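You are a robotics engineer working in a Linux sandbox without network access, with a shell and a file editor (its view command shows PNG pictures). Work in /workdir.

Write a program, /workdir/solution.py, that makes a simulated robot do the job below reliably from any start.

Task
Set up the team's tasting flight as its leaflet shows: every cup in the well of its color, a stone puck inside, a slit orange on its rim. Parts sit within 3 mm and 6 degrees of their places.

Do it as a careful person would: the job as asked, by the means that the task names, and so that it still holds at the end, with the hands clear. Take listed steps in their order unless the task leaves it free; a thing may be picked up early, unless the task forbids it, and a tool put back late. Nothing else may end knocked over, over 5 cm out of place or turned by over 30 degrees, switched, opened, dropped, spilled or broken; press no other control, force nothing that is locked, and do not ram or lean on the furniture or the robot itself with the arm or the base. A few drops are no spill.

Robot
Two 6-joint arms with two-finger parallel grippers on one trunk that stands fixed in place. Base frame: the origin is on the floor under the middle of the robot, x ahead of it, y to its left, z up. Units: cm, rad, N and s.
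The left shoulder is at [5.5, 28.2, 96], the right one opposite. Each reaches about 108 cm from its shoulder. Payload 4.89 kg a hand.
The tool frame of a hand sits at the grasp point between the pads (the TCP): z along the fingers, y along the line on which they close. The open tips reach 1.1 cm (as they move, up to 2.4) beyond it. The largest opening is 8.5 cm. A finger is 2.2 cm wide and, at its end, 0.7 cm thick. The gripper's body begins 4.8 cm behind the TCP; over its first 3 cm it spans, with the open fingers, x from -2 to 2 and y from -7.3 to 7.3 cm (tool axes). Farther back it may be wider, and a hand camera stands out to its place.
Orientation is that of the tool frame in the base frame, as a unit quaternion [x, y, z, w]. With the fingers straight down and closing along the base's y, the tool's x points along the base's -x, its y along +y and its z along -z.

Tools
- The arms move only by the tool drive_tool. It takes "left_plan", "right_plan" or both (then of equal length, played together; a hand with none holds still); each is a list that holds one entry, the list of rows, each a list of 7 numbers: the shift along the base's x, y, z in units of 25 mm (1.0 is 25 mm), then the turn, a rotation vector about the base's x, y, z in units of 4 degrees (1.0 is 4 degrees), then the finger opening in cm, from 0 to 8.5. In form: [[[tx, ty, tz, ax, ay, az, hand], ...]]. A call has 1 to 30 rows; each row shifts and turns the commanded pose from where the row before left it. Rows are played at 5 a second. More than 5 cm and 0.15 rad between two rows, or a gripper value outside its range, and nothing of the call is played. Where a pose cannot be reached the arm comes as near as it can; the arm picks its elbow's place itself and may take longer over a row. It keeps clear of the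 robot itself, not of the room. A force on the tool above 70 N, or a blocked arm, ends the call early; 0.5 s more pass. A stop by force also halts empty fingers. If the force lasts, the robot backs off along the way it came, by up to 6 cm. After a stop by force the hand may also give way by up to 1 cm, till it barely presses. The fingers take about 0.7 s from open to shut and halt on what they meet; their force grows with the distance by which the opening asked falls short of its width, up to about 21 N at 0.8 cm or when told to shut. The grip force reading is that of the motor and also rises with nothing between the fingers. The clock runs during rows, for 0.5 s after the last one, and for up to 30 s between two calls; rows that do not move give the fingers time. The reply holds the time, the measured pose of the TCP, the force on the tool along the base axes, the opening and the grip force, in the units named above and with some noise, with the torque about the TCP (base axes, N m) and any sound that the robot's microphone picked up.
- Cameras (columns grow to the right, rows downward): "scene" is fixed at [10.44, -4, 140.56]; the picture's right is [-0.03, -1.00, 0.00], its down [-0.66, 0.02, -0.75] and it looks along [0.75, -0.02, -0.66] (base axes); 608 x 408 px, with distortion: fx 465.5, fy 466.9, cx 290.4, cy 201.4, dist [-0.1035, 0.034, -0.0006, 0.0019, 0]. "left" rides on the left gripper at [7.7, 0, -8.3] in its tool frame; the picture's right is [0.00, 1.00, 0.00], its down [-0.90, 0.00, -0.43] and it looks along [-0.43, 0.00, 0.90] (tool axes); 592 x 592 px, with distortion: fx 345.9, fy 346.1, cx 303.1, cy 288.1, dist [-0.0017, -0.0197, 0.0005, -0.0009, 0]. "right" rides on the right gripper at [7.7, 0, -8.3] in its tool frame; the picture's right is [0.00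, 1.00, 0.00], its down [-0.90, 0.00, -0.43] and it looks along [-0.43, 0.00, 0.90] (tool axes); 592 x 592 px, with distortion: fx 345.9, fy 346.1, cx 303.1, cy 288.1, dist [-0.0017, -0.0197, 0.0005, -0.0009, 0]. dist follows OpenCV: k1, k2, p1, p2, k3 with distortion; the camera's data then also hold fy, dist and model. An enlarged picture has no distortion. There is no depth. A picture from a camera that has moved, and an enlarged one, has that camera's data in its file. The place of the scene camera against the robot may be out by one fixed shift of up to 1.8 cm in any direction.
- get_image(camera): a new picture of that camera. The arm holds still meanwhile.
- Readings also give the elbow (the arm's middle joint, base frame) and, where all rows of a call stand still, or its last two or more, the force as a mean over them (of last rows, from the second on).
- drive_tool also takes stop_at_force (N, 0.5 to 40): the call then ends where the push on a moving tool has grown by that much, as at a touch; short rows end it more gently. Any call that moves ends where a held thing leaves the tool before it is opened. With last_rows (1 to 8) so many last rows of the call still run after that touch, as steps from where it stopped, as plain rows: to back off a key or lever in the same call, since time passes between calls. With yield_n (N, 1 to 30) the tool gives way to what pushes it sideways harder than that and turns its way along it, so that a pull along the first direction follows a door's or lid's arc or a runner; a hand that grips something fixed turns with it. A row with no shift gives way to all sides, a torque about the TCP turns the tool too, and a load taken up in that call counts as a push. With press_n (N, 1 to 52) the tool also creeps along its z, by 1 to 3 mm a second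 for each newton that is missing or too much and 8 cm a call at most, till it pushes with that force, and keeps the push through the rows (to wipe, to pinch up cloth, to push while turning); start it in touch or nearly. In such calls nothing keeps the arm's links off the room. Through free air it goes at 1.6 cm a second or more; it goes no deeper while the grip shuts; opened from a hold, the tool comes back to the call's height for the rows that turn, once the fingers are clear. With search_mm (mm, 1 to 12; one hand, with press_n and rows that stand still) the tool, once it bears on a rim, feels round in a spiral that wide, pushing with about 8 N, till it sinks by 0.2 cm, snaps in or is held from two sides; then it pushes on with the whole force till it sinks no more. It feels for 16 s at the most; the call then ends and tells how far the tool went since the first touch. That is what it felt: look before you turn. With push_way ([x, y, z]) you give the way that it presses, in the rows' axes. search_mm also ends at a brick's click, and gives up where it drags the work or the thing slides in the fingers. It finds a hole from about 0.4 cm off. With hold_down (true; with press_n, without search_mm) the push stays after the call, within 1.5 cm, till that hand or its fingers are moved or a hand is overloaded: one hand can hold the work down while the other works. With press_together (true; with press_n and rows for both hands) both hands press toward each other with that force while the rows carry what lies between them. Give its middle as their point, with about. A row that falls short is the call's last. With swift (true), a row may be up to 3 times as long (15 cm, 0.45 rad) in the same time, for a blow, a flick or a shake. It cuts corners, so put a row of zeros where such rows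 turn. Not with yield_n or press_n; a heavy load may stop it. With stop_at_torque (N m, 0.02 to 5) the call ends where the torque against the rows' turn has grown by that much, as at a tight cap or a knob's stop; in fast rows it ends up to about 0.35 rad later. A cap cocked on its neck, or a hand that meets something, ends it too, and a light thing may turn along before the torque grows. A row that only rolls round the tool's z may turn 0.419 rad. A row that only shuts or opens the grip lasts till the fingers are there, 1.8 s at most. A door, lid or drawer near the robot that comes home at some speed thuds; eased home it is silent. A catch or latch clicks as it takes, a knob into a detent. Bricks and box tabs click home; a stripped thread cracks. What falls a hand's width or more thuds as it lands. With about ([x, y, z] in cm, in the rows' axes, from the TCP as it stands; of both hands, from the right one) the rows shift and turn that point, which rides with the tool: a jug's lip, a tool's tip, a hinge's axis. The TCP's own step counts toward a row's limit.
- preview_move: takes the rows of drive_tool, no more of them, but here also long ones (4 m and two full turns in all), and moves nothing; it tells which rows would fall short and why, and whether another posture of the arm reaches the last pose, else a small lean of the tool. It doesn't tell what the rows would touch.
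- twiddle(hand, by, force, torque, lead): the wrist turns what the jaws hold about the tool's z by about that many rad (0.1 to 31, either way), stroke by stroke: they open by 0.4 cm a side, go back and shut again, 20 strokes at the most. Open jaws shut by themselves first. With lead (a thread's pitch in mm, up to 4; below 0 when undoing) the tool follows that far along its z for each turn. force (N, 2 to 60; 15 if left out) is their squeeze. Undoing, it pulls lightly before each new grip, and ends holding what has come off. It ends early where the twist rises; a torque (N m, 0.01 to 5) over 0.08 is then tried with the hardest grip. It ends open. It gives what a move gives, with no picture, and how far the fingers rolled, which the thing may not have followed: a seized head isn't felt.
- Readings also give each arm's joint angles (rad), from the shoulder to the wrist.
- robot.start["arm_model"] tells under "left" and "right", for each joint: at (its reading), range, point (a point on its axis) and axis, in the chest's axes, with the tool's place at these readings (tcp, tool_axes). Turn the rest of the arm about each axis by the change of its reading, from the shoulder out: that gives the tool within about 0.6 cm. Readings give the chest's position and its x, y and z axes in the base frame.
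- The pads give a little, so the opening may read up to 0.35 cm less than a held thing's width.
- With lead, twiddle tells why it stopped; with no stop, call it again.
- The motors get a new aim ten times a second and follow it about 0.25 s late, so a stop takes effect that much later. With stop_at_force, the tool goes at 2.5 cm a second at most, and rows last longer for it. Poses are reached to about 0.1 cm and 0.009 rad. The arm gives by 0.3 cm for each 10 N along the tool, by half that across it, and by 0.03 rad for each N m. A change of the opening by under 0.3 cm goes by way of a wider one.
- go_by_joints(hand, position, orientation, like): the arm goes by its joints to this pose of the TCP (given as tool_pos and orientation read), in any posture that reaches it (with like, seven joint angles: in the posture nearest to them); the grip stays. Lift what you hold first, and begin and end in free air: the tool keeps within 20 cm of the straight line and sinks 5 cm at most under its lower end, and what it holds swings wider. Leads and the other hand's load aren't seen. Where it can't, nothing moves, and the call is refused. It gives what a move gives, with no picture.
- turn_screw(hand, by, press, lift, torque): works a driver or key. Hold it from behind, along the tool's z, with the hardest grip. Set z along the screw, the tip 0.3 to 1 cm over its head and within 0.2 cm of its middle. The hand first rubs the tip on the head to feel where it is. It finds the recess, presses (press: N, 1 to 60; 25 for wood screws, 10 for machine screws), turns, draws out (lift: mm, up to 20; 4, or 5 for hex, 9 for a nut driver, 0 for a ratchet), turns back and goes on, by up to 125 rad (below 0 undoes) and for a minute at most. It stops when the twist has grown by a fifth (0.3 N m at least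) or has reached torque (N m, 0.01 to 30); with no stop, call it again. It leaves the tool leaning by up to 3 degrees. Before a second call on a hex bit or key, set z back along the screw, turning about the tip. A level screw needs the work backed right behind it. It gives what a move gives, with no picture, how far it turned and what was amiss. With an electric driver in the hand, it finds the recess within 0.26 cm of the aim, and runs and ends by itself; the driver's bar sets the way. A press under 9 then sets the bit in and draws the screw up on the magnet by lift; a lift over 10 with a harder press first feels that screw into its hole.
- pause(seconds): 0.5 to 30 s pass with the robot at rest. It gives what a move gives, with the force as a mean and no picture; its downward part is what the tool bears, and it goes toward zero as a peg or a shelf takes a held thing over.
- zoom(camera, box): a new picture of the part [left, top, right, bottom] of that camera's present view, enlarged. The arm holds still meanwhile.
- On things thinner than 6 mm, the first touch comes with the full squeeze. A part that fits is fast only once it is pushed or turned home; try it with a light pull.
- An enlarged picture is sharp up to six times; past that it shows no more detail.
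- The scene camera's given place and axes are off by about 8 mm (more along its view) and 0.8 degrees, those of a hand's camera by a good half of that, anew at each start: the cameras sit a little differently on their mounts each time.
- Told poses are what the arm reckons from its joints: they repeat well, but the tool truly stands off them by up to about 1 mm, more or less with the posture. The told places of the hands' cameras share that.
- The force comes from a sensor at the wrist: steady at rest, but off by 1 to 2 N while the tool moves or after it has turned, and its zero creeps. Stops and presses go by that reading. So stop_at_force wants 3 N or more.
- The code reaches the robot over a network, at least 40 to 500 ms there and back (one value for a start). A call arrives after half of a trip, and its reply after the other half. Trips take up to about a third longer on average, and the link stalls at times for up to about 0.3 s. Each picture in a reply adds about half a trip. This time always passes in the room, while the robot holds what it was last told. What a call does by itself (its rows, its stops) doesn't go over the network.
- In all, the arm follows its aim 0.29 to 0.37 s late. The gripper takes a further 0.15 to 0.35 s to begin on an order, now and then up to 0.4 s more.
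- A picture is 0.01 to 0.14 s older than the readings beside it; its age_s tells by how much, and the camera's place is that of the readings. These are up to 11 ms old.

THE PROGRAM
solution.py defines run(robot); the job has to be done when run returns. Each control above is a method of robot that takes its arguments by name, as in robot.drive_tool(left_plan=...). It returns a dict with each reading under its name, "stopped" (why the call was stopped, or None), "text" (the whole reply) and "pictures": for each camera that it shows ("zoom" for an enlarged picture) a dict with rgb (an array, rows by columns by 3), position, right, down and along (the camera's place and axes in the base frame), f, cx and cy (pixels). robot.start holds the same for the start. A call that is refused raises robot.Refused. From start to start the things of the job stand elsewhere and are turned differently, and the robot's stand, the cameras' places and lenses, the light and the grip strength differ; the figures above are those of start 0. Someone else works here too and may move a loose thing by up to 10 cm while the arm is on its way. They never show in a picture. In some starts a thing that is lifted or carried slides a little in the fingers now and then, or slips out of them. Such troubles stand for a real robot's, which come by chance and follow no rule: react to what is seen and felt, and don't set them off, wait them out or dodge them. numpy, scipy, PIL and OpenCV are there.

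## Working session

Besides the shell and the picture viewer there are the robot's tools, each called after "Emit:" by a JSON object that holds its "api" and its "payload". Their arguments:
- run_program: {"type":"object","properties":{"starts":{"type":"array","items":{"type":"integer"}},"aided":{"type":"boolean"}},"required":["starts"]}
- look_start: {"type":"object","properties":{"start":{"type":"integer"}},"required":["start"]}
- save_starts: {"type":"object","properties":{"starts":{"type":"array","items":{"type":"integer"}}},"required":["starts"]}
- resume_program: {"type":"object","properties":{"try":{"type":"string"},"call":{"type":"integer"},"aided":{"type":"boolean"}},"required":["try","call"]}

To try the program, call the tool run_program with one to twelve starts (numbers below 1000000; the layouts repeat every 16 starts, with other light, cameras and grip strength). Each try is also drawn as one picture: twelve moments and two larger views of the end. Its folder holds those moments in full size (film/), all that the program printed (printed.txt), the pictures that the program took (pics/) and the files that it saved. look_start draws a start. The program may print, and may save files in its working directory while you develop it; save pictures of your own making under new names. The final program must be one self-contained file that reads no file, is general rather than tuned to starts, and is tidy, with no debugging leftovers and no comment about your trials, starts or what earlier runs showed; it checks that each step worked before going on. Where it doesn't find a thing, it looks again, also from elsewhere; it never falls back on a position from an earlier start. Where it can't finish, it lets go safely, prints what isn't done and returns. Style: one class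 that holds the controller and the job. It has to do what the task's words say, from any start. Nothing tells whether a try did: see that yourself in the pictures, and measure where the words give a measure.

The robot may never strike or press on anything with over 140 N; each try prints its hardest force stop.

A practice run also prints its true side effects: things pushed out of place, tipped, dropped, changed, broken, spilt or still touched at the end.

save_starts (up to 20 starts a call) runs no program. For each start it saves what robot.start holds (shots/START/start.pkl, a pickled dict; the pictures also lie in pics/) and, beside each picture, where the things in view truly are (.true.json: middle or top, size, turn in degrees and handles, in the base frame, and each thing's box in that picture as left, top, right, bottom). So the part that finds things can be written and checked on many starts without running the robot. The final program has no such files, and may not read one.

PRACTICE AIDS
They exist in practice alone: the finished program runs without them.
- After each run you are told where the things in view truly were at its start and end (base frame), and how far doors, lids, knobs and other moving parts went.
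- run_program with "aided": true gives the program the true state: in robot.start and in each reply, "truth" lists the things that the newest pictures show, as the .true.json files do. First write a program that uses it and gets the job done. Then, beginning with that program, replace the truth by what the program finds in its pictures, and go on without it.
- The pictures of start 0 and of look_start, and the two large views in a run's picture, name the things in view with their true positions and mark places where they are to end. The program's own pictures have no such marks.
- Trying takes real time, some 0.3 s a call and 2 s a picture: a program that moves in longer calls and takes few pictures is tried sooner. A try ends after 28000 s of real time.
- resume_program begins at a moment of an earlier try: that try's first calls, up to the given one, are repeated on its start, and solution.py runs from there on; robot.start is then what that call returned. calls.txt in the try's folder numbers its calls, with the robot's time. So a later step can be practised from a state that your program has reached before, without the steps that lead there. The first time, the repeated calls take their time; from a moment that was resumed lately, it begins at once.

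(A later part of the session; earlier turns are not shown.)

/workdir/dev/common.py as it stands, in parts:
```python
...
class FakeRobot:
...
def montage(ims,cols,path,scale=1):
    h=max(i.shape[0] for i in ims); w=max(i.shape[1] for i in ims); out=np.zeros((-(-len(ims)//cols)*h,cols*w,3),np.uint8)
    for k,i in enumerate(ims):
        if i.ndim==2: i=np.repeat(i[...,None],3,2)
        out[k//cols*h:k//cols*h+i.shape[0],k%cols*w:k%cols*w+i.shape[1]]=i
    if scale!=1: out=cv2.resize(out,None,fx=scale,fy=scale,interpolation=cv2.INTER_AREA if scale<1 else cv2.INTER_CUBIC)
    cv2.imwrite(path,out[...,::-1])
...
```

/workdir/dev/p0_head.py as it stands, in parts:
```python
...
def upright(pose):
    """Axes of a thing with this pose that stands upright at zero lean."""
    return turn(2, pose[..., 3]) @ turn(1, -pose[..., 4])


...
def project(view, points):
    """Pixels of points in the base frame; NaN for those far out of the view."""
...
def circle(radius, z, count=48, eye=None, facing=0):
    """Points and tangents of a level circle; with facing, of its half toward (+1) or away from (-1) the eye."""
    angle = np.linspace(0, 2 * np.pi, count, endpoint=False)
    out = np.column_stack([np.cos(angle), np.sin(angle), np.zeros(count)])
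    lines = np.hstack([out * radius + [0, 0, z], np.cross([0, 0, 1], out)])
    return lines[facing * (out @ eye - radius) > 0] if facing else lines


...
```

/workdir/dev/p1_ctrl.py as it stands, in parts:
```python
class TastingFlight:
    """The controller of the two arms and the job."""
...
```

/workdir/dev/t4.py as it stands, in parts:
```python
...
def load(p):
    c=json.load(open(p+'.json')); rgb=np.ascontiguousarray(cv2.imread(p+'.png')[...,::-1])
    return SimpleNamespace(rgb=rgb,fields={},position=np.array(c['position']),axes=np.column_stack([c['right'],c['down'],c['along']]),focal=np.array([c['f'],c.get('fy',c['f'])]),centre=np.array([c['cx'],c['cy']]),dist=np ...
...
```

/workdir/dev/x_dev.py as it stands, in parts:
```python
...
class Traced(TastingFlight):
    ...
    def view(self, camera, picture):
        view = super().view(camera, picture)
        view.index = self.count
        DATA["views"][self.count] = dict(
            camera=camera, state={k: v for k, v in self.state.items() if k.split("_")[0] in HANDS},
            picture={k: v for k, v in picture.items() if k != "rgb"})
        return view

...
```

```bash
cd /workdir && cat runs/009_start0/trace.txt | cut -c1-170
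```

```text
survey done call 24 board [ 74.34 -10.53 -45.17] ['c', 'c', 'c', 'c', 'c', 'p', 'p', 'p', 'p', 'p', 'o', 'o', 'o', 'o', 'o']
take cup call 24 t46 right lean 10 cost 0.5 [88.78 -3.78 74.   10.    0.  ] -> [62.49  1.38 74.8  20.    0.  ]
  fit 26 cup [88.71 -3.73 74.   10.    0.  ] d[-0.05  0.06  0.    0.    0.  ] 0.93/1.00
  fit 29 cup [88.74 -3.77 74.   10.    0.  ] d[ 0.02 -0.05  0.    0.    0.  ] 0.96/1.00
  fingers 4.0: gap 5.19 grip 20.5 F[ 0.  -1.1 -0.1]
  fit 31 cup [88.74 -3.7  74.   10.    0.  ] d[0.   0.07 0.   0.   0.  ] 0.98/0.79
  fit 34 cup [64.85  2.27 81.33 19.67  0.13] d[ 0.05  0.   -0.02  0.   -0.14] 0.93/0.79
  fit 34 well [62.53  1.35 74.    0.    0.  ] d[ 0.03 -0.03  0.    0.    0.  ] 0.86/1.00
  call 36 STOP stopped in row 20 (right hand): the force on the tool changed by as much as was asked; the commanded pose now lies on the row's line, as far along as the t
  left 0.81
  fingers 6.9: gap 6.93 grip 0.2 F[ 0.  -0.1  0.5]
  fit 40 cup [61.92  1.12 74.8  20.    0.  ] d[-0.64 -0.01  0.    0.    0.  ] 0.76/1.00
take cup call 40 t78 left lean -0 cost 0.0 [ 77.28  21.45  74.   330.     0.  ] -> [ 68.42  -4.57  74.8  310.     0.  ]
  fit 43 cup [ 77.16  21.45  74.   330.     0.  ] d[-0.1  -0.05  0.    0.    0.  ] 0.98/1.00
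  fit 46 cup [ 77.16  21.42  74.   330.     0.  ] d[ 0.01 -0.03  0.    0.    0.  ] 0.90/0.83
  fingers 4.0: gap 5.19 grip 20.0 F[0.5 0.2 0.8]
  fit 48 cup [ 77.16  21.43  74.   330.     0.  ] d[0.   0.01 0.   0.   0.  ] 0.90/0.58
  fit 51 cup [ 70.83  -7.46  81.4  -50.05  -0.48] d[-0.05  0.    0.01  0.   -0.7 ] 0.88/0.58
  fit 51 well [68.35 -4.58 74.    0.    0.  ] d[-0.06 -0.01  0.    0.    0.  ] 0.86/1.00
  call 56 STOP stopped in row 29 (left hand): the force on the tool changed by as much as was asked; the commanded pose now lies on the row's line, as far along as the to
  left 0.10
  fingers 6.9: gap 6.93 grip 0.1 F[ 1.  -0.8 -1.3]
  fit 60 cup [ 68.35  -4.58  74.8  310.     0.  ] d[-0.01  0.    0.    0.    0.  ] 0.93/1.00
take cup call 60 t117 right lean 20 cost 0.9 [96.34 -9.19 74.   10.    0.  ] -> [ 74.34 -10.53  74.8    0.     0.  ]
  fit 63 cup [96.34 -9.04 74.   10.    0.  ] d[0.03 0.15 0.   0.   0.  ] 0.95/1.00
  fit 66 cup [96.27 -9.13 74.   10.    0.  ] d[-0.09 -0.07  0.    0.    0.  ] 0.93/1.00
  fingers 4.0: gap 5.17 grip 21.0 F[-0.5 -0.8  0.4]
  fit 68 cup [96.28 -9.09 74.   10.    0.  ] d[0.01 0.03 0.   0.   0.  ] 0.96/0.78
  fit 71 cup [ 74.92 -10.53  81.36   0.09  -0.35] d[-0.03  0.   -0.02  0.   -0.05] 0.99/0.78
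  fit 71 well [ 74.38 -10.47  74.     0.     0.  ] d[0.04 0.06 0.   0.   0.  ] 0.86/1.00
  call 76 STOP stopped in row 22 (right hand): the force on the tool changed by as much as was asked; the commanded pose now lies on the row's line, as far along as the t
  left 0.67
  fingers 6.9: gap 6.89 grip 0.0 F[0.  0.1 0.2]
  fit 80 cup [ 74.32 -10.63  74.8    0.     0.  ] d[-0.05 -0.16  0.    0.    0.  ] 0.95/1.00
take cup call 80 t155 right lean -0 cost 0.2 [ 77.13   9.46  74.   310.     0.  ] -> [ 80.26 -16.49  74.8  290.     0.  ]
  fit 82 cup [ 77.08   9.52  74.   310.     0.  ] d[-0.07  0.    0.    0.    0.  ] 0.96/1.00
  fit 85 cup [ 77.09   9.51  74.   310.     0.  ] d[ 0.01 -0.    0.    0.    0.  ] 0.93/1.00
  fingers 4.0: gap 5.13 grip 20.9 F[-0.1  0.2 -0.1]
  fit 87 cup [ 77.13   9.53  74.   310.     0.  ] d[0.01 0.05 0.   0.   0.  ] 0.92/0.75
  fit 90 cup [ 81.6  -20.16  81.37 -70.05  -0.64] d[ 0.01  0.   -0.01  0.   -0.61] 0.89/0.75
  fit 90 well [ 80.28 -16.49  74.     0.     0.  ] d[ 0.02 -0.01  0.    0.    0.  ] 0.84/1.00
  call 95 STOP stopped in row 23 (right hand): the force on the tool changed by as much as was asked; the commanded pose now lies on the row's line, as far along as the t
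  left 0.60
  fingers 6.9: gap 6.89 grip 0.0 F[ 0.3 -0.3  0.2]
  fit 99 cup [ 80.32 -16.55  74.8  290.     0.  ] d[0.07 0.02 0.   0.   0.  ] 0.95/1.00
take cup call 99 t188 right lean -0 cost 0.1 [ 81.9    1.38  74.   310.     0.  ] -> [ 86.18 -22.45  74.8  300.     0.  ]
  fit 101 cup [ 81.91   1.44  74.   310.     0.  ] d[-0.05  0.05  0.    0.    0.  ] 0.96/1.00
  fit 104 cup [ 81.87   1.4   74.   310.     0.  ] d[ 0.01 -0.06  0.    0.    0.  ] 0.94/1.00
  fingers 4.0: gap 5.17 grip 20.2 F[0.1 0.  0.5]
  fit 106 cup [ 81.91   1.43  74.   310.     0.  ] d[0.   0.06 0.   0.   0.  ] 0.91/0.76
  fit 109 cup [ 88.08 -25.73  81.29 -59.9   -0.19] d[-0.   -0.   -0.01  0.   -0.42] 0.91/0.74
  fit 109 well [ 86.24 -22.45  74.     0.     0.  ] d[ 0.06 -0.01  0.    0.    0.  ] 0.89/1.00
  call 112 STOP stopped in row 28 (right hand): the force on the tool changed by as much as was asked; the commanded pose now lies on the row's line, as far along as the 
  left 0.11
  fingers 6.9: gap 6.89 grip 0.0 F[-0.3  0.9  0.2]
  fit 116 cup [ 86.23 -22.49  74.8  300.     0.  ] d[ 0.03 -0.03  0.    0.    0.  ] 0.96/1.00
take puck call 116 t220 right lean -0 cost 0.0 [50.01 -3.46 74.   30.    0.  ] -> [62.53  1.35 80.15 30.    0.  ]
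  fit 118 puck [49.95 -3.52 74.   30.    0.  ] d[-0.08 -0.03  0.    0.    0.  ] 0.96/1.00
  fit 121 puck [49.93 -3.53 74.   30.    0.  ] d[-0.02  0.01  0.    0.    0.  ] 0.99/1.00
  fingers 1.8: gap 2.97 grip 20.4 F[-0.9  0.1 -0.3]
  fit 123 puck [49.91 -3.48 74.   30.    0.  ] d[0.01 0.05 0.   0.   0.  ] 0.95/0.72
  fit 126 puck [67.11  3.95 81.28 29.8  -0.24] d[ 0.09 -0.   -0.12  0.   -0.14] 1.00/0.71
  fit 126 rim [61.85  1.15 74.8  20.    0.  ] d[-0.71  0.04  0.    0.    0.  ] 0.99/1.00
  left -0.05
  fingers 4.2: gap 4.29 grip 0.0 F[ 0.2 -0.9 -0.2]
  fit 133 puck [61.9   1.18 76.2  30.    0.  ] d[ 0.06 -0.    0.    0.    0.  ] 0.72/1.00
take puck call 133 t248 right lean -0 cost 0.0 [ 68.76 -16.4   74.    30.     0.  ] -> [68.35 -4.58 80.15 40.    0.  ]
  fit 135 puck [ 68.73 -16.45  74.    30.     0.  ] d[-0.05 -0.03  0.    0.    0.  ] 0.96/1.00
  fit 138 puck [ 68.73 -16.41  74.    30.     0.  ] d[0.02 0.03 0.   0.   0.  ] 0.99/1.00
  fingers 1.8: gap 2.93 grip 20.8 F[ 0.1 -0.3  0.6]
  fit 140 puck [ 68.74 -16.41  74.    30.     0.  ] d[-0.   -0.01  0.    0.    0.  ] 0.89/0.69
  fit 143 puck [72.47 -1.05 81.27 39.77  0.4 ] d[ 0.12 -0.   -0.12  0.   -0.09] 1.00/0.68
  fit 143 rim [ 68.34  -4.53  74.8  310.     0.  ] d[-0.05  0.02  0.    0.    0.  ] 0.96/1.00
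  left 0.06
  fingers 4.2: gap 4.25 grip 0.1 F[ 0.1  0.1 -0.3]
  fit 152 puck [68.16 -4.52 76.2  40.    0.  ] d[-0.13  0.12  0.    0.    0.  ] 0.83/1.00
take puck call 152 t276 right lean -0 cost 0.0 [ 61.61 -18.64  74.    10.     0.  ] -> [ 74.38 -10.47  80.15  10.     0.  ]
  fit 154 puck [ 61.58 -18.67  74.    10.     0.  ] d[-0.04 -0.03  0.    0.    0.  ] 0.97/1.00
  fit 157 puck [ 61.59 -18.67  74.    10.     0.  ] d[0.01 0.   0.   0.   0.  ] 0.96/1.00
  fingers 1.8: gap 2.97 grip 21.0 F[-0.7  0.1  0. ]
  fit 159 puck [ 61.57 -18.61  74.    10.     0.  ] d[-0.01  0.06  0.    0.    0.  ] 0.84/0.71
  fit 162 puck [79.57 -9.53 81.32 10.44 -0.29] d[ 0.09 -0.   -0.09  0.   -0.23] 0.98/0.74
  fit 162 rim [ 74.22 -10.59  74.8    0.     0.  ] d[-0.15 -0.12  0.    0.    0.  ] 0.99/1.00
  left 0.03
  fingers 4.2: gap 4.25 grip 0.1 F[ 0.4 -0.3  0. ]
  fit 171 puck [ 74.19 -10.87  76.2   10.     0.  ] d[-0.07 -0.27  0.    0.    0.  ] 0.82/1.00
take puck call 171 t304 right lean -0 cost 0.1 [ 71.35 -27.61  74.   330.     0.  ] -> [ 80.28 -16.49  80.15 340.     0.  ]
  fit 173 puck [ 71.4  -27.56  74.   330.     0.  ] d[0.02 0.07 0.   0.   0.  ] 0.97/1.00
  fit 176 puck [ 71.38 -27.63  74.   330.     0.  ] d[ 0.02 -0.07  0.    0.    0.  ] 0.87/1.00
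  fingers 1.8: gap 2.93 grip 21.0 F[-0.6  1.2  0.1]
  fit 178 puck [ 71.44 -27.57  74.   330.     0.  ] d[0.02 0.08 0.   0.   0.  ] 0.85/0.69
  fit 181 puck [ 85.22 -18.28  81.28 -20.28  -0.59] d[ 0.1  -0.   -0.08  0.   -0.89] 0.82/0.71
  fit 181 rim [ 80.28 -16.51  74.8  290.     0.  ] d[0.02 0.   0.   0.   0.  ] 0.99/1.00
  left 0.04
  fingers 4.2: gap 4.25 grip 0.1 F[-0.8  0.2  0.3]
  fit 187 puck [ 80.44 -16.5   76.2  340.     0.  ] d[0.14 0.06 0.   0.   0.  ] 0.86/1.00
take puck call 187 t329 right lean -0 cost 0.0 [ 53.18 -11.03  74.    20.     0.  ] -> [ 86.24 -22.45  80.15   0.     0.  ]
  fit 189 puck [ 53.18 -11.07  74.    20.     0.  ] d[-0.01 -0.03  0.    0.    0.  ] 0.92/1.00
  fit 192 puck [ 53.12 -11.04  74.    20.     0.  ] d[-0.04  0.04  0.    0.    0.  ] 0.96/1.00
  fingers 1.8: gap 2.99 grip 20.3 F[-0.1  0.   0.4]
  fit 194 puck [ 53.11 -11.01  74.    20.     0.  ] d[0.   0.04 0.   0.   0.  ] 0.80/0.71
  fit 197 puck [ 91.64 -22.54  81.25  -0.23  -0.4 ] d[ 0.05  0.   -0.12  0.   -0.47] 0.95/0.71
  fit 197 rim [ 86.21 -22.48  74.8  300.     0.  ] d[ 0.01 -0.04  0.    0.    0.  ] 1.00/1.00
  left 0.06
  fingers 4.2: gap 4.16 grip 0.1 F[-0.5 -0.4  0.6]
  fit 206 puck [ 86.16 -21.67  76.2    0.     0.  ] d[-0.04  0.81  0.    0.    0.  ] 0.72/1.00
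take orange call 206 t358 right lean -0 cost 1.5 [ 75.32 -32.49  74.5   45.58   0.  ] -> [64.28  1.57 79.1   9.83  0.  ]
  fit 208 racked [ 75.35 -32.56  74.5   45.65   0.  ] d[-0.03 -0.08  0.    0.07  0.  ] 0.89/1.00
  fit 211 racked [ 75.18 -32.76  74.5   45.65   0.  ] d[-0.26 -0.02  0.    0.    0.  ] 0.73/1.00
  fingers 0.0: gap 0.68 grip 20.8 F[-0.4  0.   1.2]
  fit 213 racked [ 75.34 -32.57  74.5   45.65   0.  ] d[0.25 0.01 0.   0.   0.  ] 0.91/0.47
  fit 216 orange [71.3   2.85 81.02  9.63 11.49] d[ 0.41 -0.   -0.34  0.   11.62] 0.93/0.54
  fit 216 rim [62.37  1.28 74.8  20.    0.  ] d[ 0.54 -0.05  0.    0.    0.  ] 0.95/1.00
  call 219 STOP stopped in row 24 (right hand): the force on the tool changed by as much as was asked; the commanded pose now lies on the row's line, as far along as the 
  left -0.13
  fingers 2.4: gap 2.4 grip 0.0 F[ 0.1  0.  -1.1]
  fit 223 orange [64.8   1.72 79.1   9.83  0.  ] d[-0.    0.01  0.    0.    0.  ] 0.80/1.00
take orange call 223 t389 right lean -0 cost 1.4 [ 78.46 -35.57  74.5   45.58   0.  ] -> [70.78 -4.11 79.1   9.83  0.  ]
  fit 225 racked [ 78.51 -35.63  74.5   45.79   0.  ] d[-0.01 -0.08  0.    0.21  0.  ] 0.90/1.00
  fit 228 racked [ 78.45 -35.68  74.5   45.79   0.  ] d[-0.08  0.    0.    0.    0.  ] 0.88/1.00
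  fingers 0.0: gap 0.64 grip 21.8 F[-0.3 -0.6 -0.1]
  fit 230 racked [ 78.46 -35.67  74.5   45.79   0.  ] d[0.01 0.   0.   0.   0.  ] 0.90/0.46
  fit 233 orange [77.66 -2.95 82.56 10.1  10.81] d[ 0.33 -0.   -0.29  0.   11.02] 0.95/0.54
  fit 233 rim [ 68.33  -4.54  74.8  310.     0.  ] d[ 0.01 -0.01  0.    0.    0.  ] 0.93/1.00
  call 238 STOP stopped in row 26 (right hand): the force on the tool changed by as much as was asked; the commanded pose now lies on the row's line, as far along as the 
  left -0.11
  fingers 2.4: gap 2.4 grip 0.1 F[-0.5  0.   0.8]
  fit 242 orange [70.72 -4.09 79.1   9.83  0.  ] d[-0.05  0.04  0.    0.    0.  ] 0.79/1.00
take orange call 242 t424 right lean -0 cost 1.4 [ 81.6  -38.65  74.5   45.58   0.  ] -> [ 76.66 -10.17  79.1    9.83   0.  ]
  fit 244 racked [ 81.62 -38.76  74.5   45.26   0.  ] d[-0.07 -0.09  0.   -0.32  0.  ] 0.88/1.00
  fit 247 racked [ 81.62 -38.74  74.5   45.26   0.  ] d[0.01 0.02 0.   0.   0.  ] 0.84/1.00
  fingers 0.0: gap 0.68 grip 20.5 F[ 0.3 -0.6 -0.7]
  fit 249 racked [ 81.51 -38.85  74.5   45.26   0.  ] d[-0.16 -0.    0.    0.    0.  ] 0.85/0.49
  fit 252 orange [83.43 -8.92 82.58  9.98  6.84] d[ 0.25 -0.   -0.15  0.    6.8 ] 0.93/0.54
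  fit 252 rim [ 74.23 -10.6   74.8    0.     0.  ] d[ 0.01 -0.01  0.    0.    0.  ] 0.99/1.00
  call 257 STOP stopped in row 26 (right hand): the force on the tool changed by as much as was asked; the commanded pose now lies on the row's line, as far along as the 
  left -0.11
  fingers 2.4: gap 2.4 grip 0.0 F[-0.4  0.6 -0.1]
  fit 261 orange [ 76.58 -10.11  79.1    9.83   0.  ] d[-0.07  0.08  0.    0.    0.  ] 0.80/1.00
take orange call 261 t459 right lean -0 cost 1.4 [ 84.74 -41.72  74.5   45.58   0.  ] -> [ 82.72 -16.09  79.1    9.83   0.  ]
  fit 263 racked [ 84.76 -41.82  74.5   45.04   0.  ] d[-0.05 -0.07  0.   -0.54  0.  ] 0.91/1.00
  fit 266 racked [ 84.74 -41.83  74.5   45.04   0.  ] d[-0.03  0.    0.    0.    0.  ] 0.87/1.00
  fingers 0.0: gap 0.68 grip 20.7 F[-0.1 -0.4 -0.1]
  fit 268 racked [ 84.75 -41.82  74.5   45.04   0.  ] d[ 0.02 -0.    0.    0.    0.  ] 0.91/0.47
  fit 271 orange [ 89.47 -14.84  82.55   9.87   8.28] d[ 0.28  0.   -0.23  0.    8.25] 0.95/0.54
  fit 271 rim [ 80.24 -16.45  74.8  290.     0.  ] d[-0.07 -0.02  0.    0.    0.  ] 0.99/1.00
  call 276 STOP stopped in row 25 (right hand): the force on the tool changed by as much as was asked; the commanded pose now lies on the row's line, as far along as the 
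  left -0.10
  fingers 2.4: gap 2.4 grip 0.1 F[-0.3  0.1  0.7]
  fit 280 orange [ 82.61 -16.04  79.1    9.83   0.  ] d[-0.07  0.    0.    0.    0.  ] 0.87/1.00
take orange call 280 t493 right lean 6 cost 2.1 [ 87.89 -44.8   74.5   45.58   0.  ] -> [ 88.65 -22.06  79.1    9.83   0.  ]
  fit 282 racked [ 87.92 -44.88  74.5   45.01   0.  ] d[-0.03 -0.07  0.   -0.57  0.  ] 0.88/1.00
  fit 285 racked [ 87.9  -44.91  74.5   45.01   0.  ] d[-0.04 -0.01  0.    0.    0.  ] 0.87/1.00
  fingers 0.0: gap 0.68 grip 21.1 F[0.3 0.5 0.1]
  fit 287 racked [ 87.87 -44.84  74.5   45.01   0.  ] d[0.03 0.07 0.   0.   0.  ] 0.93/0.48
  fit 290 orange [ 95.   -20.93  82.5    9.99   7.4 ] d[ 0.34 -0.   -0.28  0.    7.69] 0.93/0.54
  fit 290 rim [ 86.09 -22.48  74.8  300.     0.  ] d[-0.06 -0.11  0.    0.    0.  ] 0.97/0.95
  call 295 STOP stopped in row 26 (right hand): the force on the tool changed by as much as was asked; the commanded pose now lies on the row's line, as far along as the 
  left -0.09
  fingers 2.4: gap 2.4 grip 0.1 F[0.1 0.  1.4]
  fit 299 orange [ 88.49 -22.06  79.1    9.83   0.  ] d[-0.03  0.    0.    0.    0.  ] 0.83/1.00
```

View /workdir/runs/009_start0/film.png

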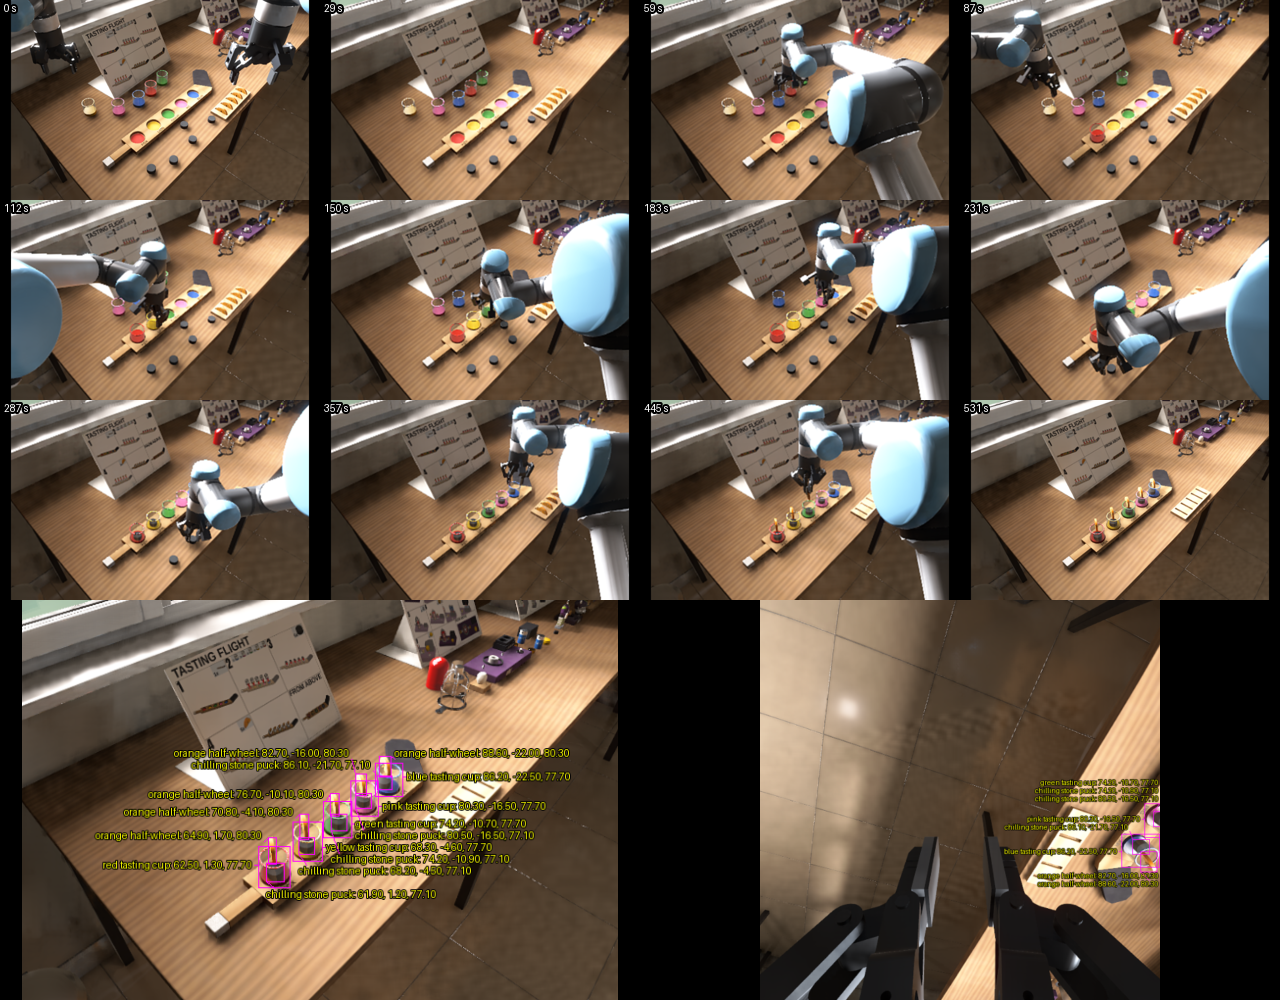

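```bash
cd /workdir && cat >> dev/common.py <<'E'
def load_run(name):
    folder=sorted(glob.glob(f'/workdir/runs/{name}*'))[0]; D=pickle.load(open(folder+'/data.pkl','rb')); D['folder']=folder
    f=TastingFlight(FakeRobot(D['start'])); f.mount=D['mount']; f.board=D['board']; D['f']=f
    D['reply']={c:r for c,_,r in D['calls']}
    return D
def get_view(D,i):
    v=D['views'][i]; f=D['f']; f.state.update(v['state'])
    files=sorted(glob.glob(D['folder']+'/pics/*.png')); files=[x for x in files if not os.path.basename(x).startswith('000_')]
    rgb=cv2.imread(files[sorted(D['views']).index(i)])[...,::-1]
    return f.view(v['camera'],dict(v['picture'],rgb=rgb))
def crop(view,point,size,out=300,outlines=()):
    u=project(view,np.array(point[:3],float)); s=view.focal[0]/np.linalg.norm(view.position-point[:3])*size; k=out/s
    M=np.array([[k,0,out/2-k*u[0]],[0,k,out/2-k*u[1]]]); im=cv2.warpAffine(view.rgb,M,(out,out),flags=cv2.INTER_CUBIC)
    for o,pose,*col in outlines:
        pose=np.array(pose,float); L=o((view.position-pose[:3])@upright(pose))
        for p in project(view,pose[:3]+L[:,:3]@upright(pose).T):
            if np.isfinite(p).all(): cv2.circle(im,tuple(np.round(M@[*p,1]).astype(int)),0,col[0] if col else (0,255,255),-1)
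    return im
E
cat > dev/t9.py <<'E'
from common import *
D=load_run('009'); f=D['f']
for c in (35,36,37,38,55,56,75,76,77,94,95,96,112):
    r=D['reply'][c]; h='left' if 40<c<61 else 'right'; f.state.update(r)
    print(c,round(r['time_s'],1),f.pose(h),np.array(r[h+'_force']),np.array(r[h+'_ft_torque']),r[h+'_finger_gap'])
print(D['reply'][36]['stopped']); print(D['reply'][36]['text'][:900])
for c in (29,34,37,40,57,60,77,80,96,99,113,116):
    col={29:'red',34:'red',37:'red',40:'red',57:'yellow',60:'yellow',77:'green',80:'green',96:'pink',99:'pink',113:'blue',116:'blue'}[c]
    print(c,[(t['centre'],t['tilt'],t['foot_top_z']) for t in D['truth'][c] if col in t['name']])
ims=[]
for i,p in ((34,[62.5,1.35,77]),(37,[62.5,1.35,77]),(40,[62.5,1.35,77]),(77,[74.3,-10.5,77]),(203,[86.2,-22.5,80]),(206,[86.2,-22.5,78]),(220,[64,1.7,80]),(223,[64,1.7,80])):
    if i in D['views']: ims.append(crop(get_view(D,i),p,12,380))
    else: print('no',i)
montage(ims,4,'pics/a.png')
E
python3 dev/t9.py
```

```text
35 68.7 [62.42  1.29 85.65 20.1   9.75] [ 0.2 -1.1 -1.6] [0.14 0.01 0.02] 5.19
36 73.5 [62.45  1.28 79.85 20.23 10.26] [-0.5 -0.2  0.7] [-0.02  0.    0.  ] 5.19Traceback (most recent call last):
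  File "/workdir/dev/t9.py", line 5, in <module>
    print(c,round(r['time_s'],1),f.pose(h),np.array(r[h+'_force']),np.array(r[h+'_ft_torque']),r[h+'_finger_gap'])
                  ~^^^^^^^^^^
KeyError: 'time_s'
```

View /workdir/pics/a.png

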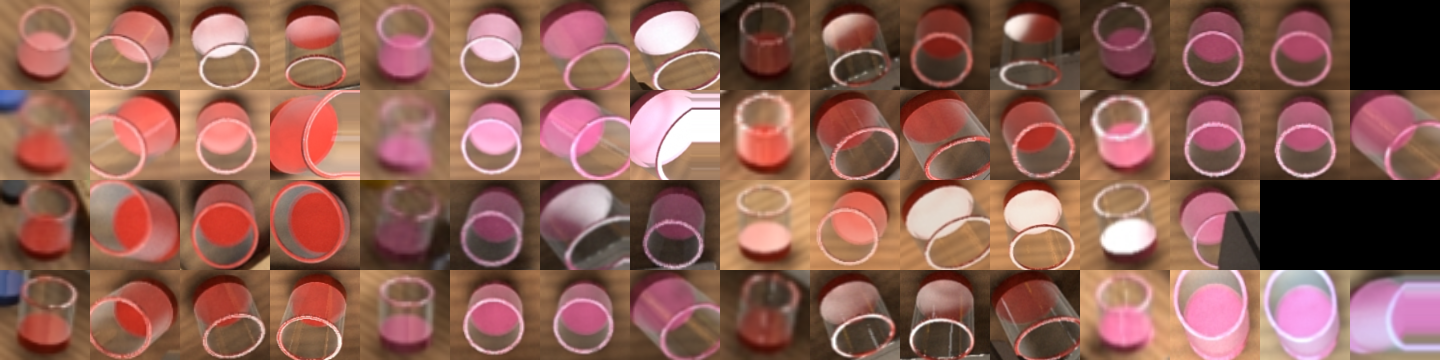

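```bash
cd /workdir && cat > dev/t9.py <<'E'
from common import *
D=load_run('009'); f=D['f']
print(D['reply'][37]); print(D['reply'][36]['text'][:1200]); print(D['reply'][38].keys())
print([(c,k) for c,k,r in D['calls'][24:42]])
print(sorted(D['views'])[8:20])
E
python3 dev/t9.py; sed -n 24,42p runs/009_start0/calls.txt | tr '\n' ';'; ls runs/009_start0/pics | grep png | sed -n 12,24p | tr '\n' ' '
```

```text
{'stopped': None, 'text': 'taken', 'taken': ''}
time_s: 73.5
left_tool_pos: [46.01, 47.9, 111.93]
left_orientation: [-0.212, 0.977, 0.001, -0.001]
left_force: [0.6, -1.4, -0.8]
left_ft_torque: [0.19, 0.07, -0.01]
left_finger_gap: 8.51
left_grasp_force: 0.0
left_joint angles: [-0.482, -0.262, 0.0, 1.855, 1.593, 1.573, -0.054]
left_elbow: [-3.4, 36.3, 137.09]
right_tool_pos: [62.45, 1.28, 79.85]
right_orientation: [-0.175, 0.981, 0.016, 0.088]
right_force: [-0.5, -0.2, 0.7]
right_ft_torque: [-0.02, 0.0, 0.0]
right_finger_gap: 5.19
right_grasp_force: 20.3
right_joint angles: [0.471, 0.695, 0.0, 1.628, 2.501, 1.59, 0.117]
right_elbow: [29.89, -28.99, 128.7]
right joints allow a turn about the tool's z of: [2.793, -3.142]
chest position: [0.01, 0.01, 95.98]
chest axes: [[1.0, 0.0, 0.0], [0.0, 1.0, 0.0], [0.0, 0.0, 1.0]]
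stopped in row 20 (right hand): the force on the tool changed by as much as was asked; the commanded pose now lies on the row's line, as far along as the tool got
dict_keys(['stopped', 'text', 'time_s', 'left_tool_pos', 'left_orientation', 'left_force', 'left_mean force', 'left_ft_torque', 'left_finger_gap', 'left_grasp_force', 'left_joint angles', 'left_elbow', 'right_tool_pos', 'right_orientation', 'right_force', 'right_mean force', 'right_ft_torque', 'right_finger_gap', 'right_grasp_force', 'right_joint angles', 'right_elbow', "right joints allow a turn about the tool's z of", 'chest position', 'chest axes'])
[(25, 'drive_tool'), (26, 'get_image'), (27, 'drive_tool'), (28, 'drive_tool'), (29, 'get_image'), (30, 'drive_tool'), (31, 'get_image'), (32, 'drive_tool'), (33, 'drive_tool'), (34, 'get_image'), (35, 'drive_tool'), (36, 'drive_tool'), (37, 'get_image'), (38, 'drive_tool'), (39, 'drive_tool'), (40, 'get_image'), (41, 'drive_tool'), (42, 'drive_tool')]
[20, 22, 24, 26, 29, 31, 34, 37, 40, 43, 46, 48]
24 46.2 s get_image;25 52.8 s drive_tool;26 53.0 s get_image;27 54.5 s drive_tool;28 58.7 s drive_tool;29 59.0 s get_image;30 61.4 s drive_tool;31 61.7 s get_image;32 63.9 s drive_tool;33 66.5 s drive_tool;34 66.8 s get_image;35 68.7 s drive_tool;36 73.5 s drive_tool;37 73.8 s get_image;38 76.0 s drive_tool;39 78.0 s drive_tool;40 78.3 s get_image;41 82.1 s drive_tool;42 85.6 s drive_tool;024_right.png 027_right.png 029_right.png 032_right.png 036_right.png 038_right.png 042_right.png 046_right.png 049_right.png 053_left.png 057_left.png 060_left.png 064_left.png 
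```

```bash
cd /workdir && cat > dev/t9.py <<'E'
from common import *
D=load_run('009'); f=D['f']
for c in (35,36,38,55,56,75,76,94,95,111,112):
    r=D['reply'][c]; h='left' if 40<c<61 else 'right'; f.state.update(r)
    print(c,round(r['time_s'],1),f.pose(h),np.array(r[h+'_force']),np.array(r[h+'_ft_torque']),r[h+'_finger_gap'], 'side tilt', round(np.degrees(Rotation.from_quat(r[h+'_orientation']).as_matrix()[2,1]),2))
for c in (29,34,37,40,57,60,77,80,96,99,113,116):
    col={29:'red',34:'red',37:'red',40:'red',57:'yellow',60:'yellow',77:'green',80:'green',96:'pink',99:'pink',113:'blue',116:'blue'}[c]
    print(c,[(t['centre'],t['tilt'],t['foot_top_z']) for t in D['truth'][c] if col in t['name']])
ims=[]
for i,p in ((34,[62.5,1.35,77]),(37,[62.5,1.35,77]),(40,[62.5,1.35,77]),(77,[74.3,-10.5,77]),(203,[86.2,-22.5,80]),(206,[86.2,-22.5,78]),(220,[64,1.7,80]),(223,[64,1.7,80])):
    if i in D['views']: ims.append(crop(get_view(D,i),p,12,380))
    else: print('no',i)
montage(ims,4,'pics/a.png')
E
python3 dev/t9.py
```

```text
35 68.7 [62.42  1.29 85.65 20.1   9.75] [ 0.2 -1.1 -1.6] [0.14 0.01 0.02] 5.19 side tilt -0.21
36 73.5 [62.45  1.28 79.85 20.23 10.26] [-0.5 -0.2  0.7] [-0.02  0.    0.  ] 5.19 side tilt 0.03
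38 76.0 [62.45  1.28 79.85 20.23 10.26] [ 0.  -0.1  0.5] [ 0.   -0.01  0.02] 6.93 side tilt 0.03
55 105.7 [ 68.45  -4.62  85.65 -49.54   0.2 ] [-0.8  1.1  0. ] [-0.15 -0.11  0.02] 5.19 side tilt -0.16
56 112.2 [ 68.27  -4.65  79.16 -50.05   0.06] [ 0.6 -1.9  0.3] [0.09 0.11 0.  ] 5.19 side tilt 0.41
75 145.2 [ 74.43 -10.49  85.71   0.09  20.17] [-0.5  0.3 -0.1] [-0.04 -0.06 -0.01] 5.17 side tilt -0.13
76 150.4 [ 74.39 -10.48  79.79   0.17  20.15] [-0.4 -0.3  0.3] [0.02 0.   0.02] 5.17 side tilt 0.32
94 177.9 [ 80.28 -16.46  85.73 -69.89  -0.02] [ 0.3  1.2 -0.4] [-0.16  0.03  0.01] 5.13 side tilt -0.57
95 183.3 [ 80.28 -16.57  79.78 -69.89  -0.32] [-0.3 -0.9 -0.4] [0.1  0.   0.01] 5.13 side tilt 0.06
111 209.5 [ 86.25 -22.51  85.67 -59.84   0.1 ] [ 0.3 -1.2 -0.2] [0.17 0.02 0.01] 5.17 side tilt 0.06
112 215.8 [ 86.21 -22.52  79.19 -60.26   0.1 ] [-0.1  1.   0.2] [-0.15  0.01  0.01] 5.17 side tilt 0.06
29 [([88.8, -3.8, 76.8], 0, [74.0, 79.6])]
34 [([64.9, 2.2, 84.2], 0, [81.3, 87.0])]
37 [([62.6, 1.3, 78.4], 0, [75.6, 81.2])]
40 [([62.2, 1.2, 78.1], 9, [74.7, 81.4])]
57 [([68.3, -4.6, 77.7], 1, [74.9, 80.6])]
60 [([68.3, -4.6, 77.7], 0, [74.9, 80.5])]
77 [([74.3, -10.5, 78.3], 0, [75.5, 81.1])]
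80 [([74.2, -10.7, 77.7], 0, [74.9, 80.5])]
96 [([80.3, -16.6, 78.2], 0, [75.4, 81.0])]
99 [([80.3, -16.6, 77.7], 0, [74.9, 80.5])]
113 [([86.2, -22.5, 77.7], 0, [74.9, 80.5])]
116 [([86.2, -22.5, 77.7], 0, [74.9, 80.5])]
```

View /workdir/pics/a.png

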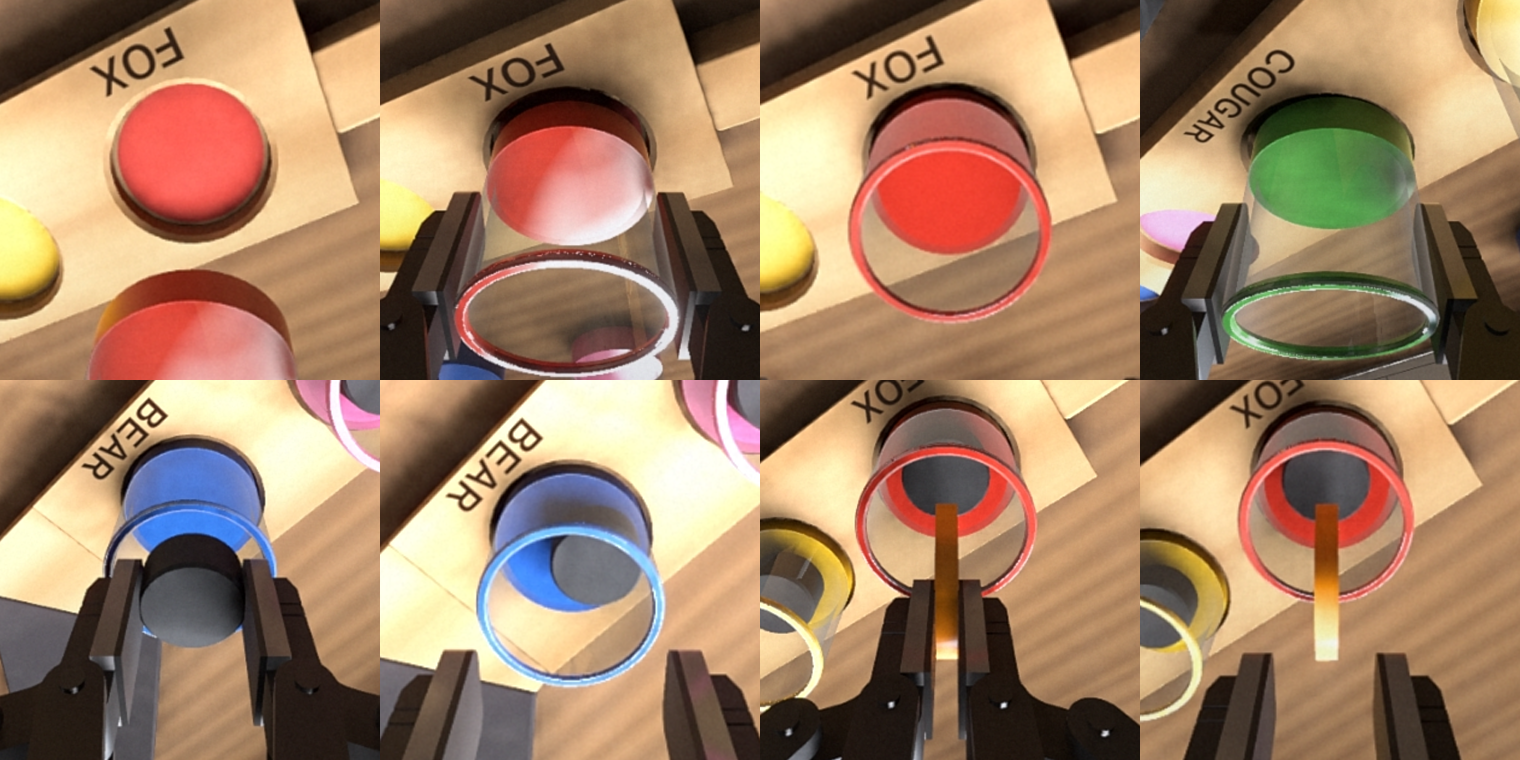

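```bash
cd /workdir && cat > dev/t9.py <<'E'
from common import *
D=load_run('009'); f=D['f']
for c in (52,53,54,55,56,59,0,72,73,74,75,76,0,91,92,93,94,95,0,198,199,200,201,202,0,234,235,236,237,238,0,253,254,255,256,257):
    if not c: print(); continue
    r=D['reply'][c]; h='left' if 40<c<61 else 'right'; f.state.update(r)
    print(c,round(r['time_s'],1),f.pose(h),'side',round(np.degrees(Rotation.from_quat(r[h+'_orientation']).as_matrix()[2,1]),2),np.array(r[h+'_joint angles']).tolist(),np.array(r[h+'_force']))
E
python3 dev/t9.py; cat runs/007_start0/printed.txt | head -30
```

```text
52 101.9 [ 68.46  -4.62  85.71 -50.05  -0.15] side 0.06 [0.469, 0.81, 0.0, 1.164, 1.972, 1.574, -0.403] [-0.9 -0.2  0.5]
53 103.2 [ 68.34  -4.65  85.67 -50.05  -0.15] side 0.06 [0.471, 0.808, 0.0, 1.168, 1.974, 1.574, -0.401] [-0.4 -0.4  0.5]
54 104.4 [ 68.35  -4.65  85.66 -50.05  -0.15] side 0.06 [0.471, 0.808, 0.0, 1.168, 1.974, 1.574, -0.401] [-0.7 -0.3  0.8]
55 105.7 [ 68.45  -4.62  85.65 -49.54   0.2 ] side -0.16 [0.468, 0.808, 0.0, 1.171, 1.981, 1.566, -0.396] [-0.8  1.1  0. ]
56 112.2 [ 68.27  -4.65  79.16 -50.05   0.06] side 0.41 [0.471, 0.88, 0.0, 1.222, 2.105, 1.576, -0.401] [ 0.6 -1.9  0.3]
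59 117.2 [ 68.32  -4.59  87.09 -50.05   0.15] side -0.31 [0.468, 0.791, 0.0, 1.161, 1.953, 1.566, -0.405] [ 0.6 -1.4  0.1]

72 141.5 [ 74.38 -10.41  85.75   0.07  20.17] side -0.25 [0.286, 0.667, 0.0, 1.569, 2.574, 1.672, 0.267] [-0.4 -0.4 -0.7]
73 142.7 [ 74.53 -10.52  85.64  -0.41  20.17] side 0.31 [0.283, 0.668, 0.0, 1.571, 2.58, 1.665, 0.274] [-0.2 -0.4  0. ]
74 144.0 [ 74.45 -10.4   85.74   0.09  19.7 ] side -0.13 [0.286, 0.668, 0.0, 1.562, 2.562, 1.669, 0.267] [0.1 0.4 0.1]
75 145.2 [ 74.43 -10.49  85.71   0.09  20.17] side -0.13 [0.284, 0.667, 0.0, 1.571, 2.576, 1.67, 0.265] [-0.5  0.3 -0.1]
76 150.4 [ 74.39 -10.48  79.79   0.17  20.15] side 0.32 [0.283, 0.757, 0.0, 1.595, 2.693, 1.662, 0.265] [-0.4 -0.3  0.3]

91 174.2 [ 80.27 -16.46  85.76 -69.89  -0.32] side 0.06 [0.157, 0.82, 0.0, 1.143, 1.965, 1.564, 1.379] [0.1 0.7 0.2]
92 175.4 [ 80.3  -16.59  85.75 -69.89  -0.32] side 0.06 [0.157, 0.82, 0.0, 1.143, 1.965, 1.566, 1.377] [0.4 0.8 0. ]
93 176.6 [ 80.3  -16.56  85.85 -69.89  -0.29] side 0.22 [0.157, 0.82, 0.0, 1.143, 1.963, 1.566, 1.377] [ 0.6  0.7 -0.4]
94 177.9 [ 80.28 -16.46  85.73 -69.89  -0.02] side -0.57 [0.161, 0.827, 0.0, 1.129, 1.948, 1.573, 1.381] [ 0.3  1.2 -0.4]
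95 183.3 [ 80.28 -16.57  79.78 -69.89  -0.32] side 0.06 [0.157, 0.887, 0.0, 1.187, 2.075, 1.566, 1.377] [-0.3 -0.9 -0.4]

198 348.3 [ 86.24 -22.55  84.24   0.23   0.11] side -0.34 [0.077, 0.941, 0.0, 0.956, 1.899, 1.576, 0.072] [0.9 0.6 0.2]
199 349.5 [ 86.23 -22.41  84.22  -0.23   0.11] side 0.23 [0.075, 0.941, 0.0, 0.958, 1.902, 1.567, 0.079] [0.2 0.8 0.3]
200 350.8 [ 86.24 -22.5   84.2   -0.23  -0.34] side 0.23 [0.073, 0.946, 0.0, 0.948, 1.887, 1.567, 0.077] [0.8 0.6 0.8]
201 352.0 [ 86.36 -22.51  84.16   0.23   0.11] side -0.23 [0.077, 0.944, 0.0, 0.953, 1.899, 1.574, 0.072] [ 1.2  0.9 -0.6]
202 354.4 [ 86.25 -22.42  83.02   0.23  -0.34] side -0.23 [0.077, 0.958, 0.0, 0.955, 1.906, 1.574, 0.073] [-0.8 -0.7  0.5]

234 410.2 [70.74 -4.15 86.86  9.52  0.12] side 0.1 [0.349, 0.728, 0.0, 1.283, 2.012, 1.569, 0.182] [1.6 0.3 1.1]
235 411.5 [70.74 -4.14 86.86 10.1   0.12] side 0.1 [0.349, 0.728, 0.0, 1.283, 2.012, 1.569, 0.173] [1.2 0.1 1.5]
236 412.7 [70.74 -4.13 86.73 10.1   0.12] side 0.1 [0.349, 0.73, 0.0, 1.285, 2.014, 1.569, 0.173] [1.4 0.  1.5]
237 414.0 [70.85 -4.05 86.86  9.64 -0.03] side -0.34 [0.353, 0.733, 0.0, 1.272, 2.004, 1.578, 0.185] [1.7 0.2 0.6]
238 420.0 [70.76 -4.08 83.    9.64  0.12] side 0.1 [0.349, 0.771, 0.0, 1.312, 2.086, 1.569, 0.182] [-0.9  0.5  1.4]

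253 444.9 [ 76.72 -10.19  86.9    9.98  -0.47] side -0.07 [0.25, 0.791, 0.0, 1.164, 1.948, 1.573, 0.075] [2.5 0.8 0.7]
254 446.2 [ 76.74 -10.19  86.85   9.52   0.26] side 0.32 [0.248, 0.785, 0.0, 1.178, 1.967, 1.566, 0.082] [2.  0.8 0.6]
255 447.4 [ 76.72 -10.18  86.79   9.98  -0.02] side -0.23 [0.25, 0.789, 0.0, 1.175, 1.963, 1.574, 0.077] [ 2.5 -0.1  0.5]
256 448.6 [ 76.72 -10.18  86.79   9.98  -0.02] side -0.23 [0.25, 0.789, 0.0, 1.175, 1.963, 1.574, 0.077] [ 2.3 -0.3  0.3]
257 454.7 [ 76.61 -10.15  83.03   9.98  -0.21] side 0.25 [0.248, 0.827, 0.0, 1.206, 2.03, 1.564, 0.073] [-0.4  0.   0.5]
{'left': namespace(base=array([ 6.01, 42.01, 95.98]), spin=np.float64(-1.0), shoulder=np.float64(-13.800593), offset=np.float64(-13.402589), upper=np.float64(42.50603861935936), fore=np.float64(39.19604994067466), wrist=np.float64(10.000526000000002), tool=np.float64(24.206818000000002)), 'right': namespace(base=array([  6.01, -41.99,  95.98]), spin=np.float64(1.0), shoulder=np.float64(13.801044000000001), offset=np.float64(13.396099), upper=np.float64(42.503823581638216), fore=np.float64(39.201985461826936), wrist=np.float64(10.000783), tool=np.float64(24.210008999999996))}
4.4383283 [ 75.  -11.5 -46. ]
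left [ 67.34   2.08 106.01  44.11  -9.89] cam [ 7.69 -0.04 -8.31] model [-19.53] [56.69] [63.3] q [19.48 34.21  0.   56.61 86.29 81.19 63.2 ] 9.0 9
left [ 72.24 -20.63 101.76   3.73  19.59] cam [ 7.58 -0.02 -8.32] model [-38.4] [26.64] [40.43] q [ 38.39  58.21   0.    26.53  99.41 103.08  40.39] 12.0 13
left [ 74.62 -11.81  90.42  42.45   0.32] cam [ 7.7  -0.05 -8.31] model [-29.36] [32.78] [71.81] q [29.28 60.5   0.   33.   93.62 90.3  71.68] 14.7 16
left [ 71.24  -8.66  89.65 -37.86  14.97] cam [ 7.63 -0.03 -8.28] model [-27.73] [69.69] [-9.79] q [ 27.79  44.29   0.    69.67 128.8   87.72  -9.8 ] 18.3 21
left [  75.19  -11.05   90.39 -117.74    0.1 ] cam [ 7.67  0.03 -8.33] model [-28.62] [32.8] [-89.12] q [ 28.59  60.68   0.    32.49  92.99  89.9  -88.98] 21.9 26
right [ 67.41   2.09 105.99  43.65  -9.99] cam [ 7.72  0.11 -8.22] model [26.42] [37.48] [16.98] q [ 26.59  44.69   0.    37.59  72.82  93.39 -16.67] 31.0 35
right [ 84.3  -23.47 105.54  44.05  -0.02] cam [ 7.69  0.15 -8.36] model [3.73] [38.6] [40.32] q [  3.72  45.72   0.    38.39  83.88  89.78 -40.39] 33.9 39
right [ 75.16 -11.93  90.46 104.22   0.09] cam [ 7.62  0.1  -8.21] model [13.23] [70.24] [90.99] q [ 13.18  40.28   0.    70.19 110.52  89.9  -90.99] 36.9 42
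right [ 70.59 -13.5   89.68  23.51  15.03] cam [ 7.75  0.1  -8.26] model [11.81] [95.15] [11.31] q [ 11.8   29.68   0.    95.   139.52  86.97 -11.29] 40.5 46
right [ 74.68 -11.11  90.31 -56.21  -0.25] cam [ 7.79 -0.07 -8.25] model [13.89] [70.53] [-70.09] q [ 13.92  40.28   0.    70.3  110.52  89.9   70.07] 44.1 49
[ 46.04 -47.96 112.02 -24.96   0.31]
[ 46.17 -47.96 112.04 -24.96   0.31]
[ 46.26 -47.96 112.02 -24.96   0.31]
```

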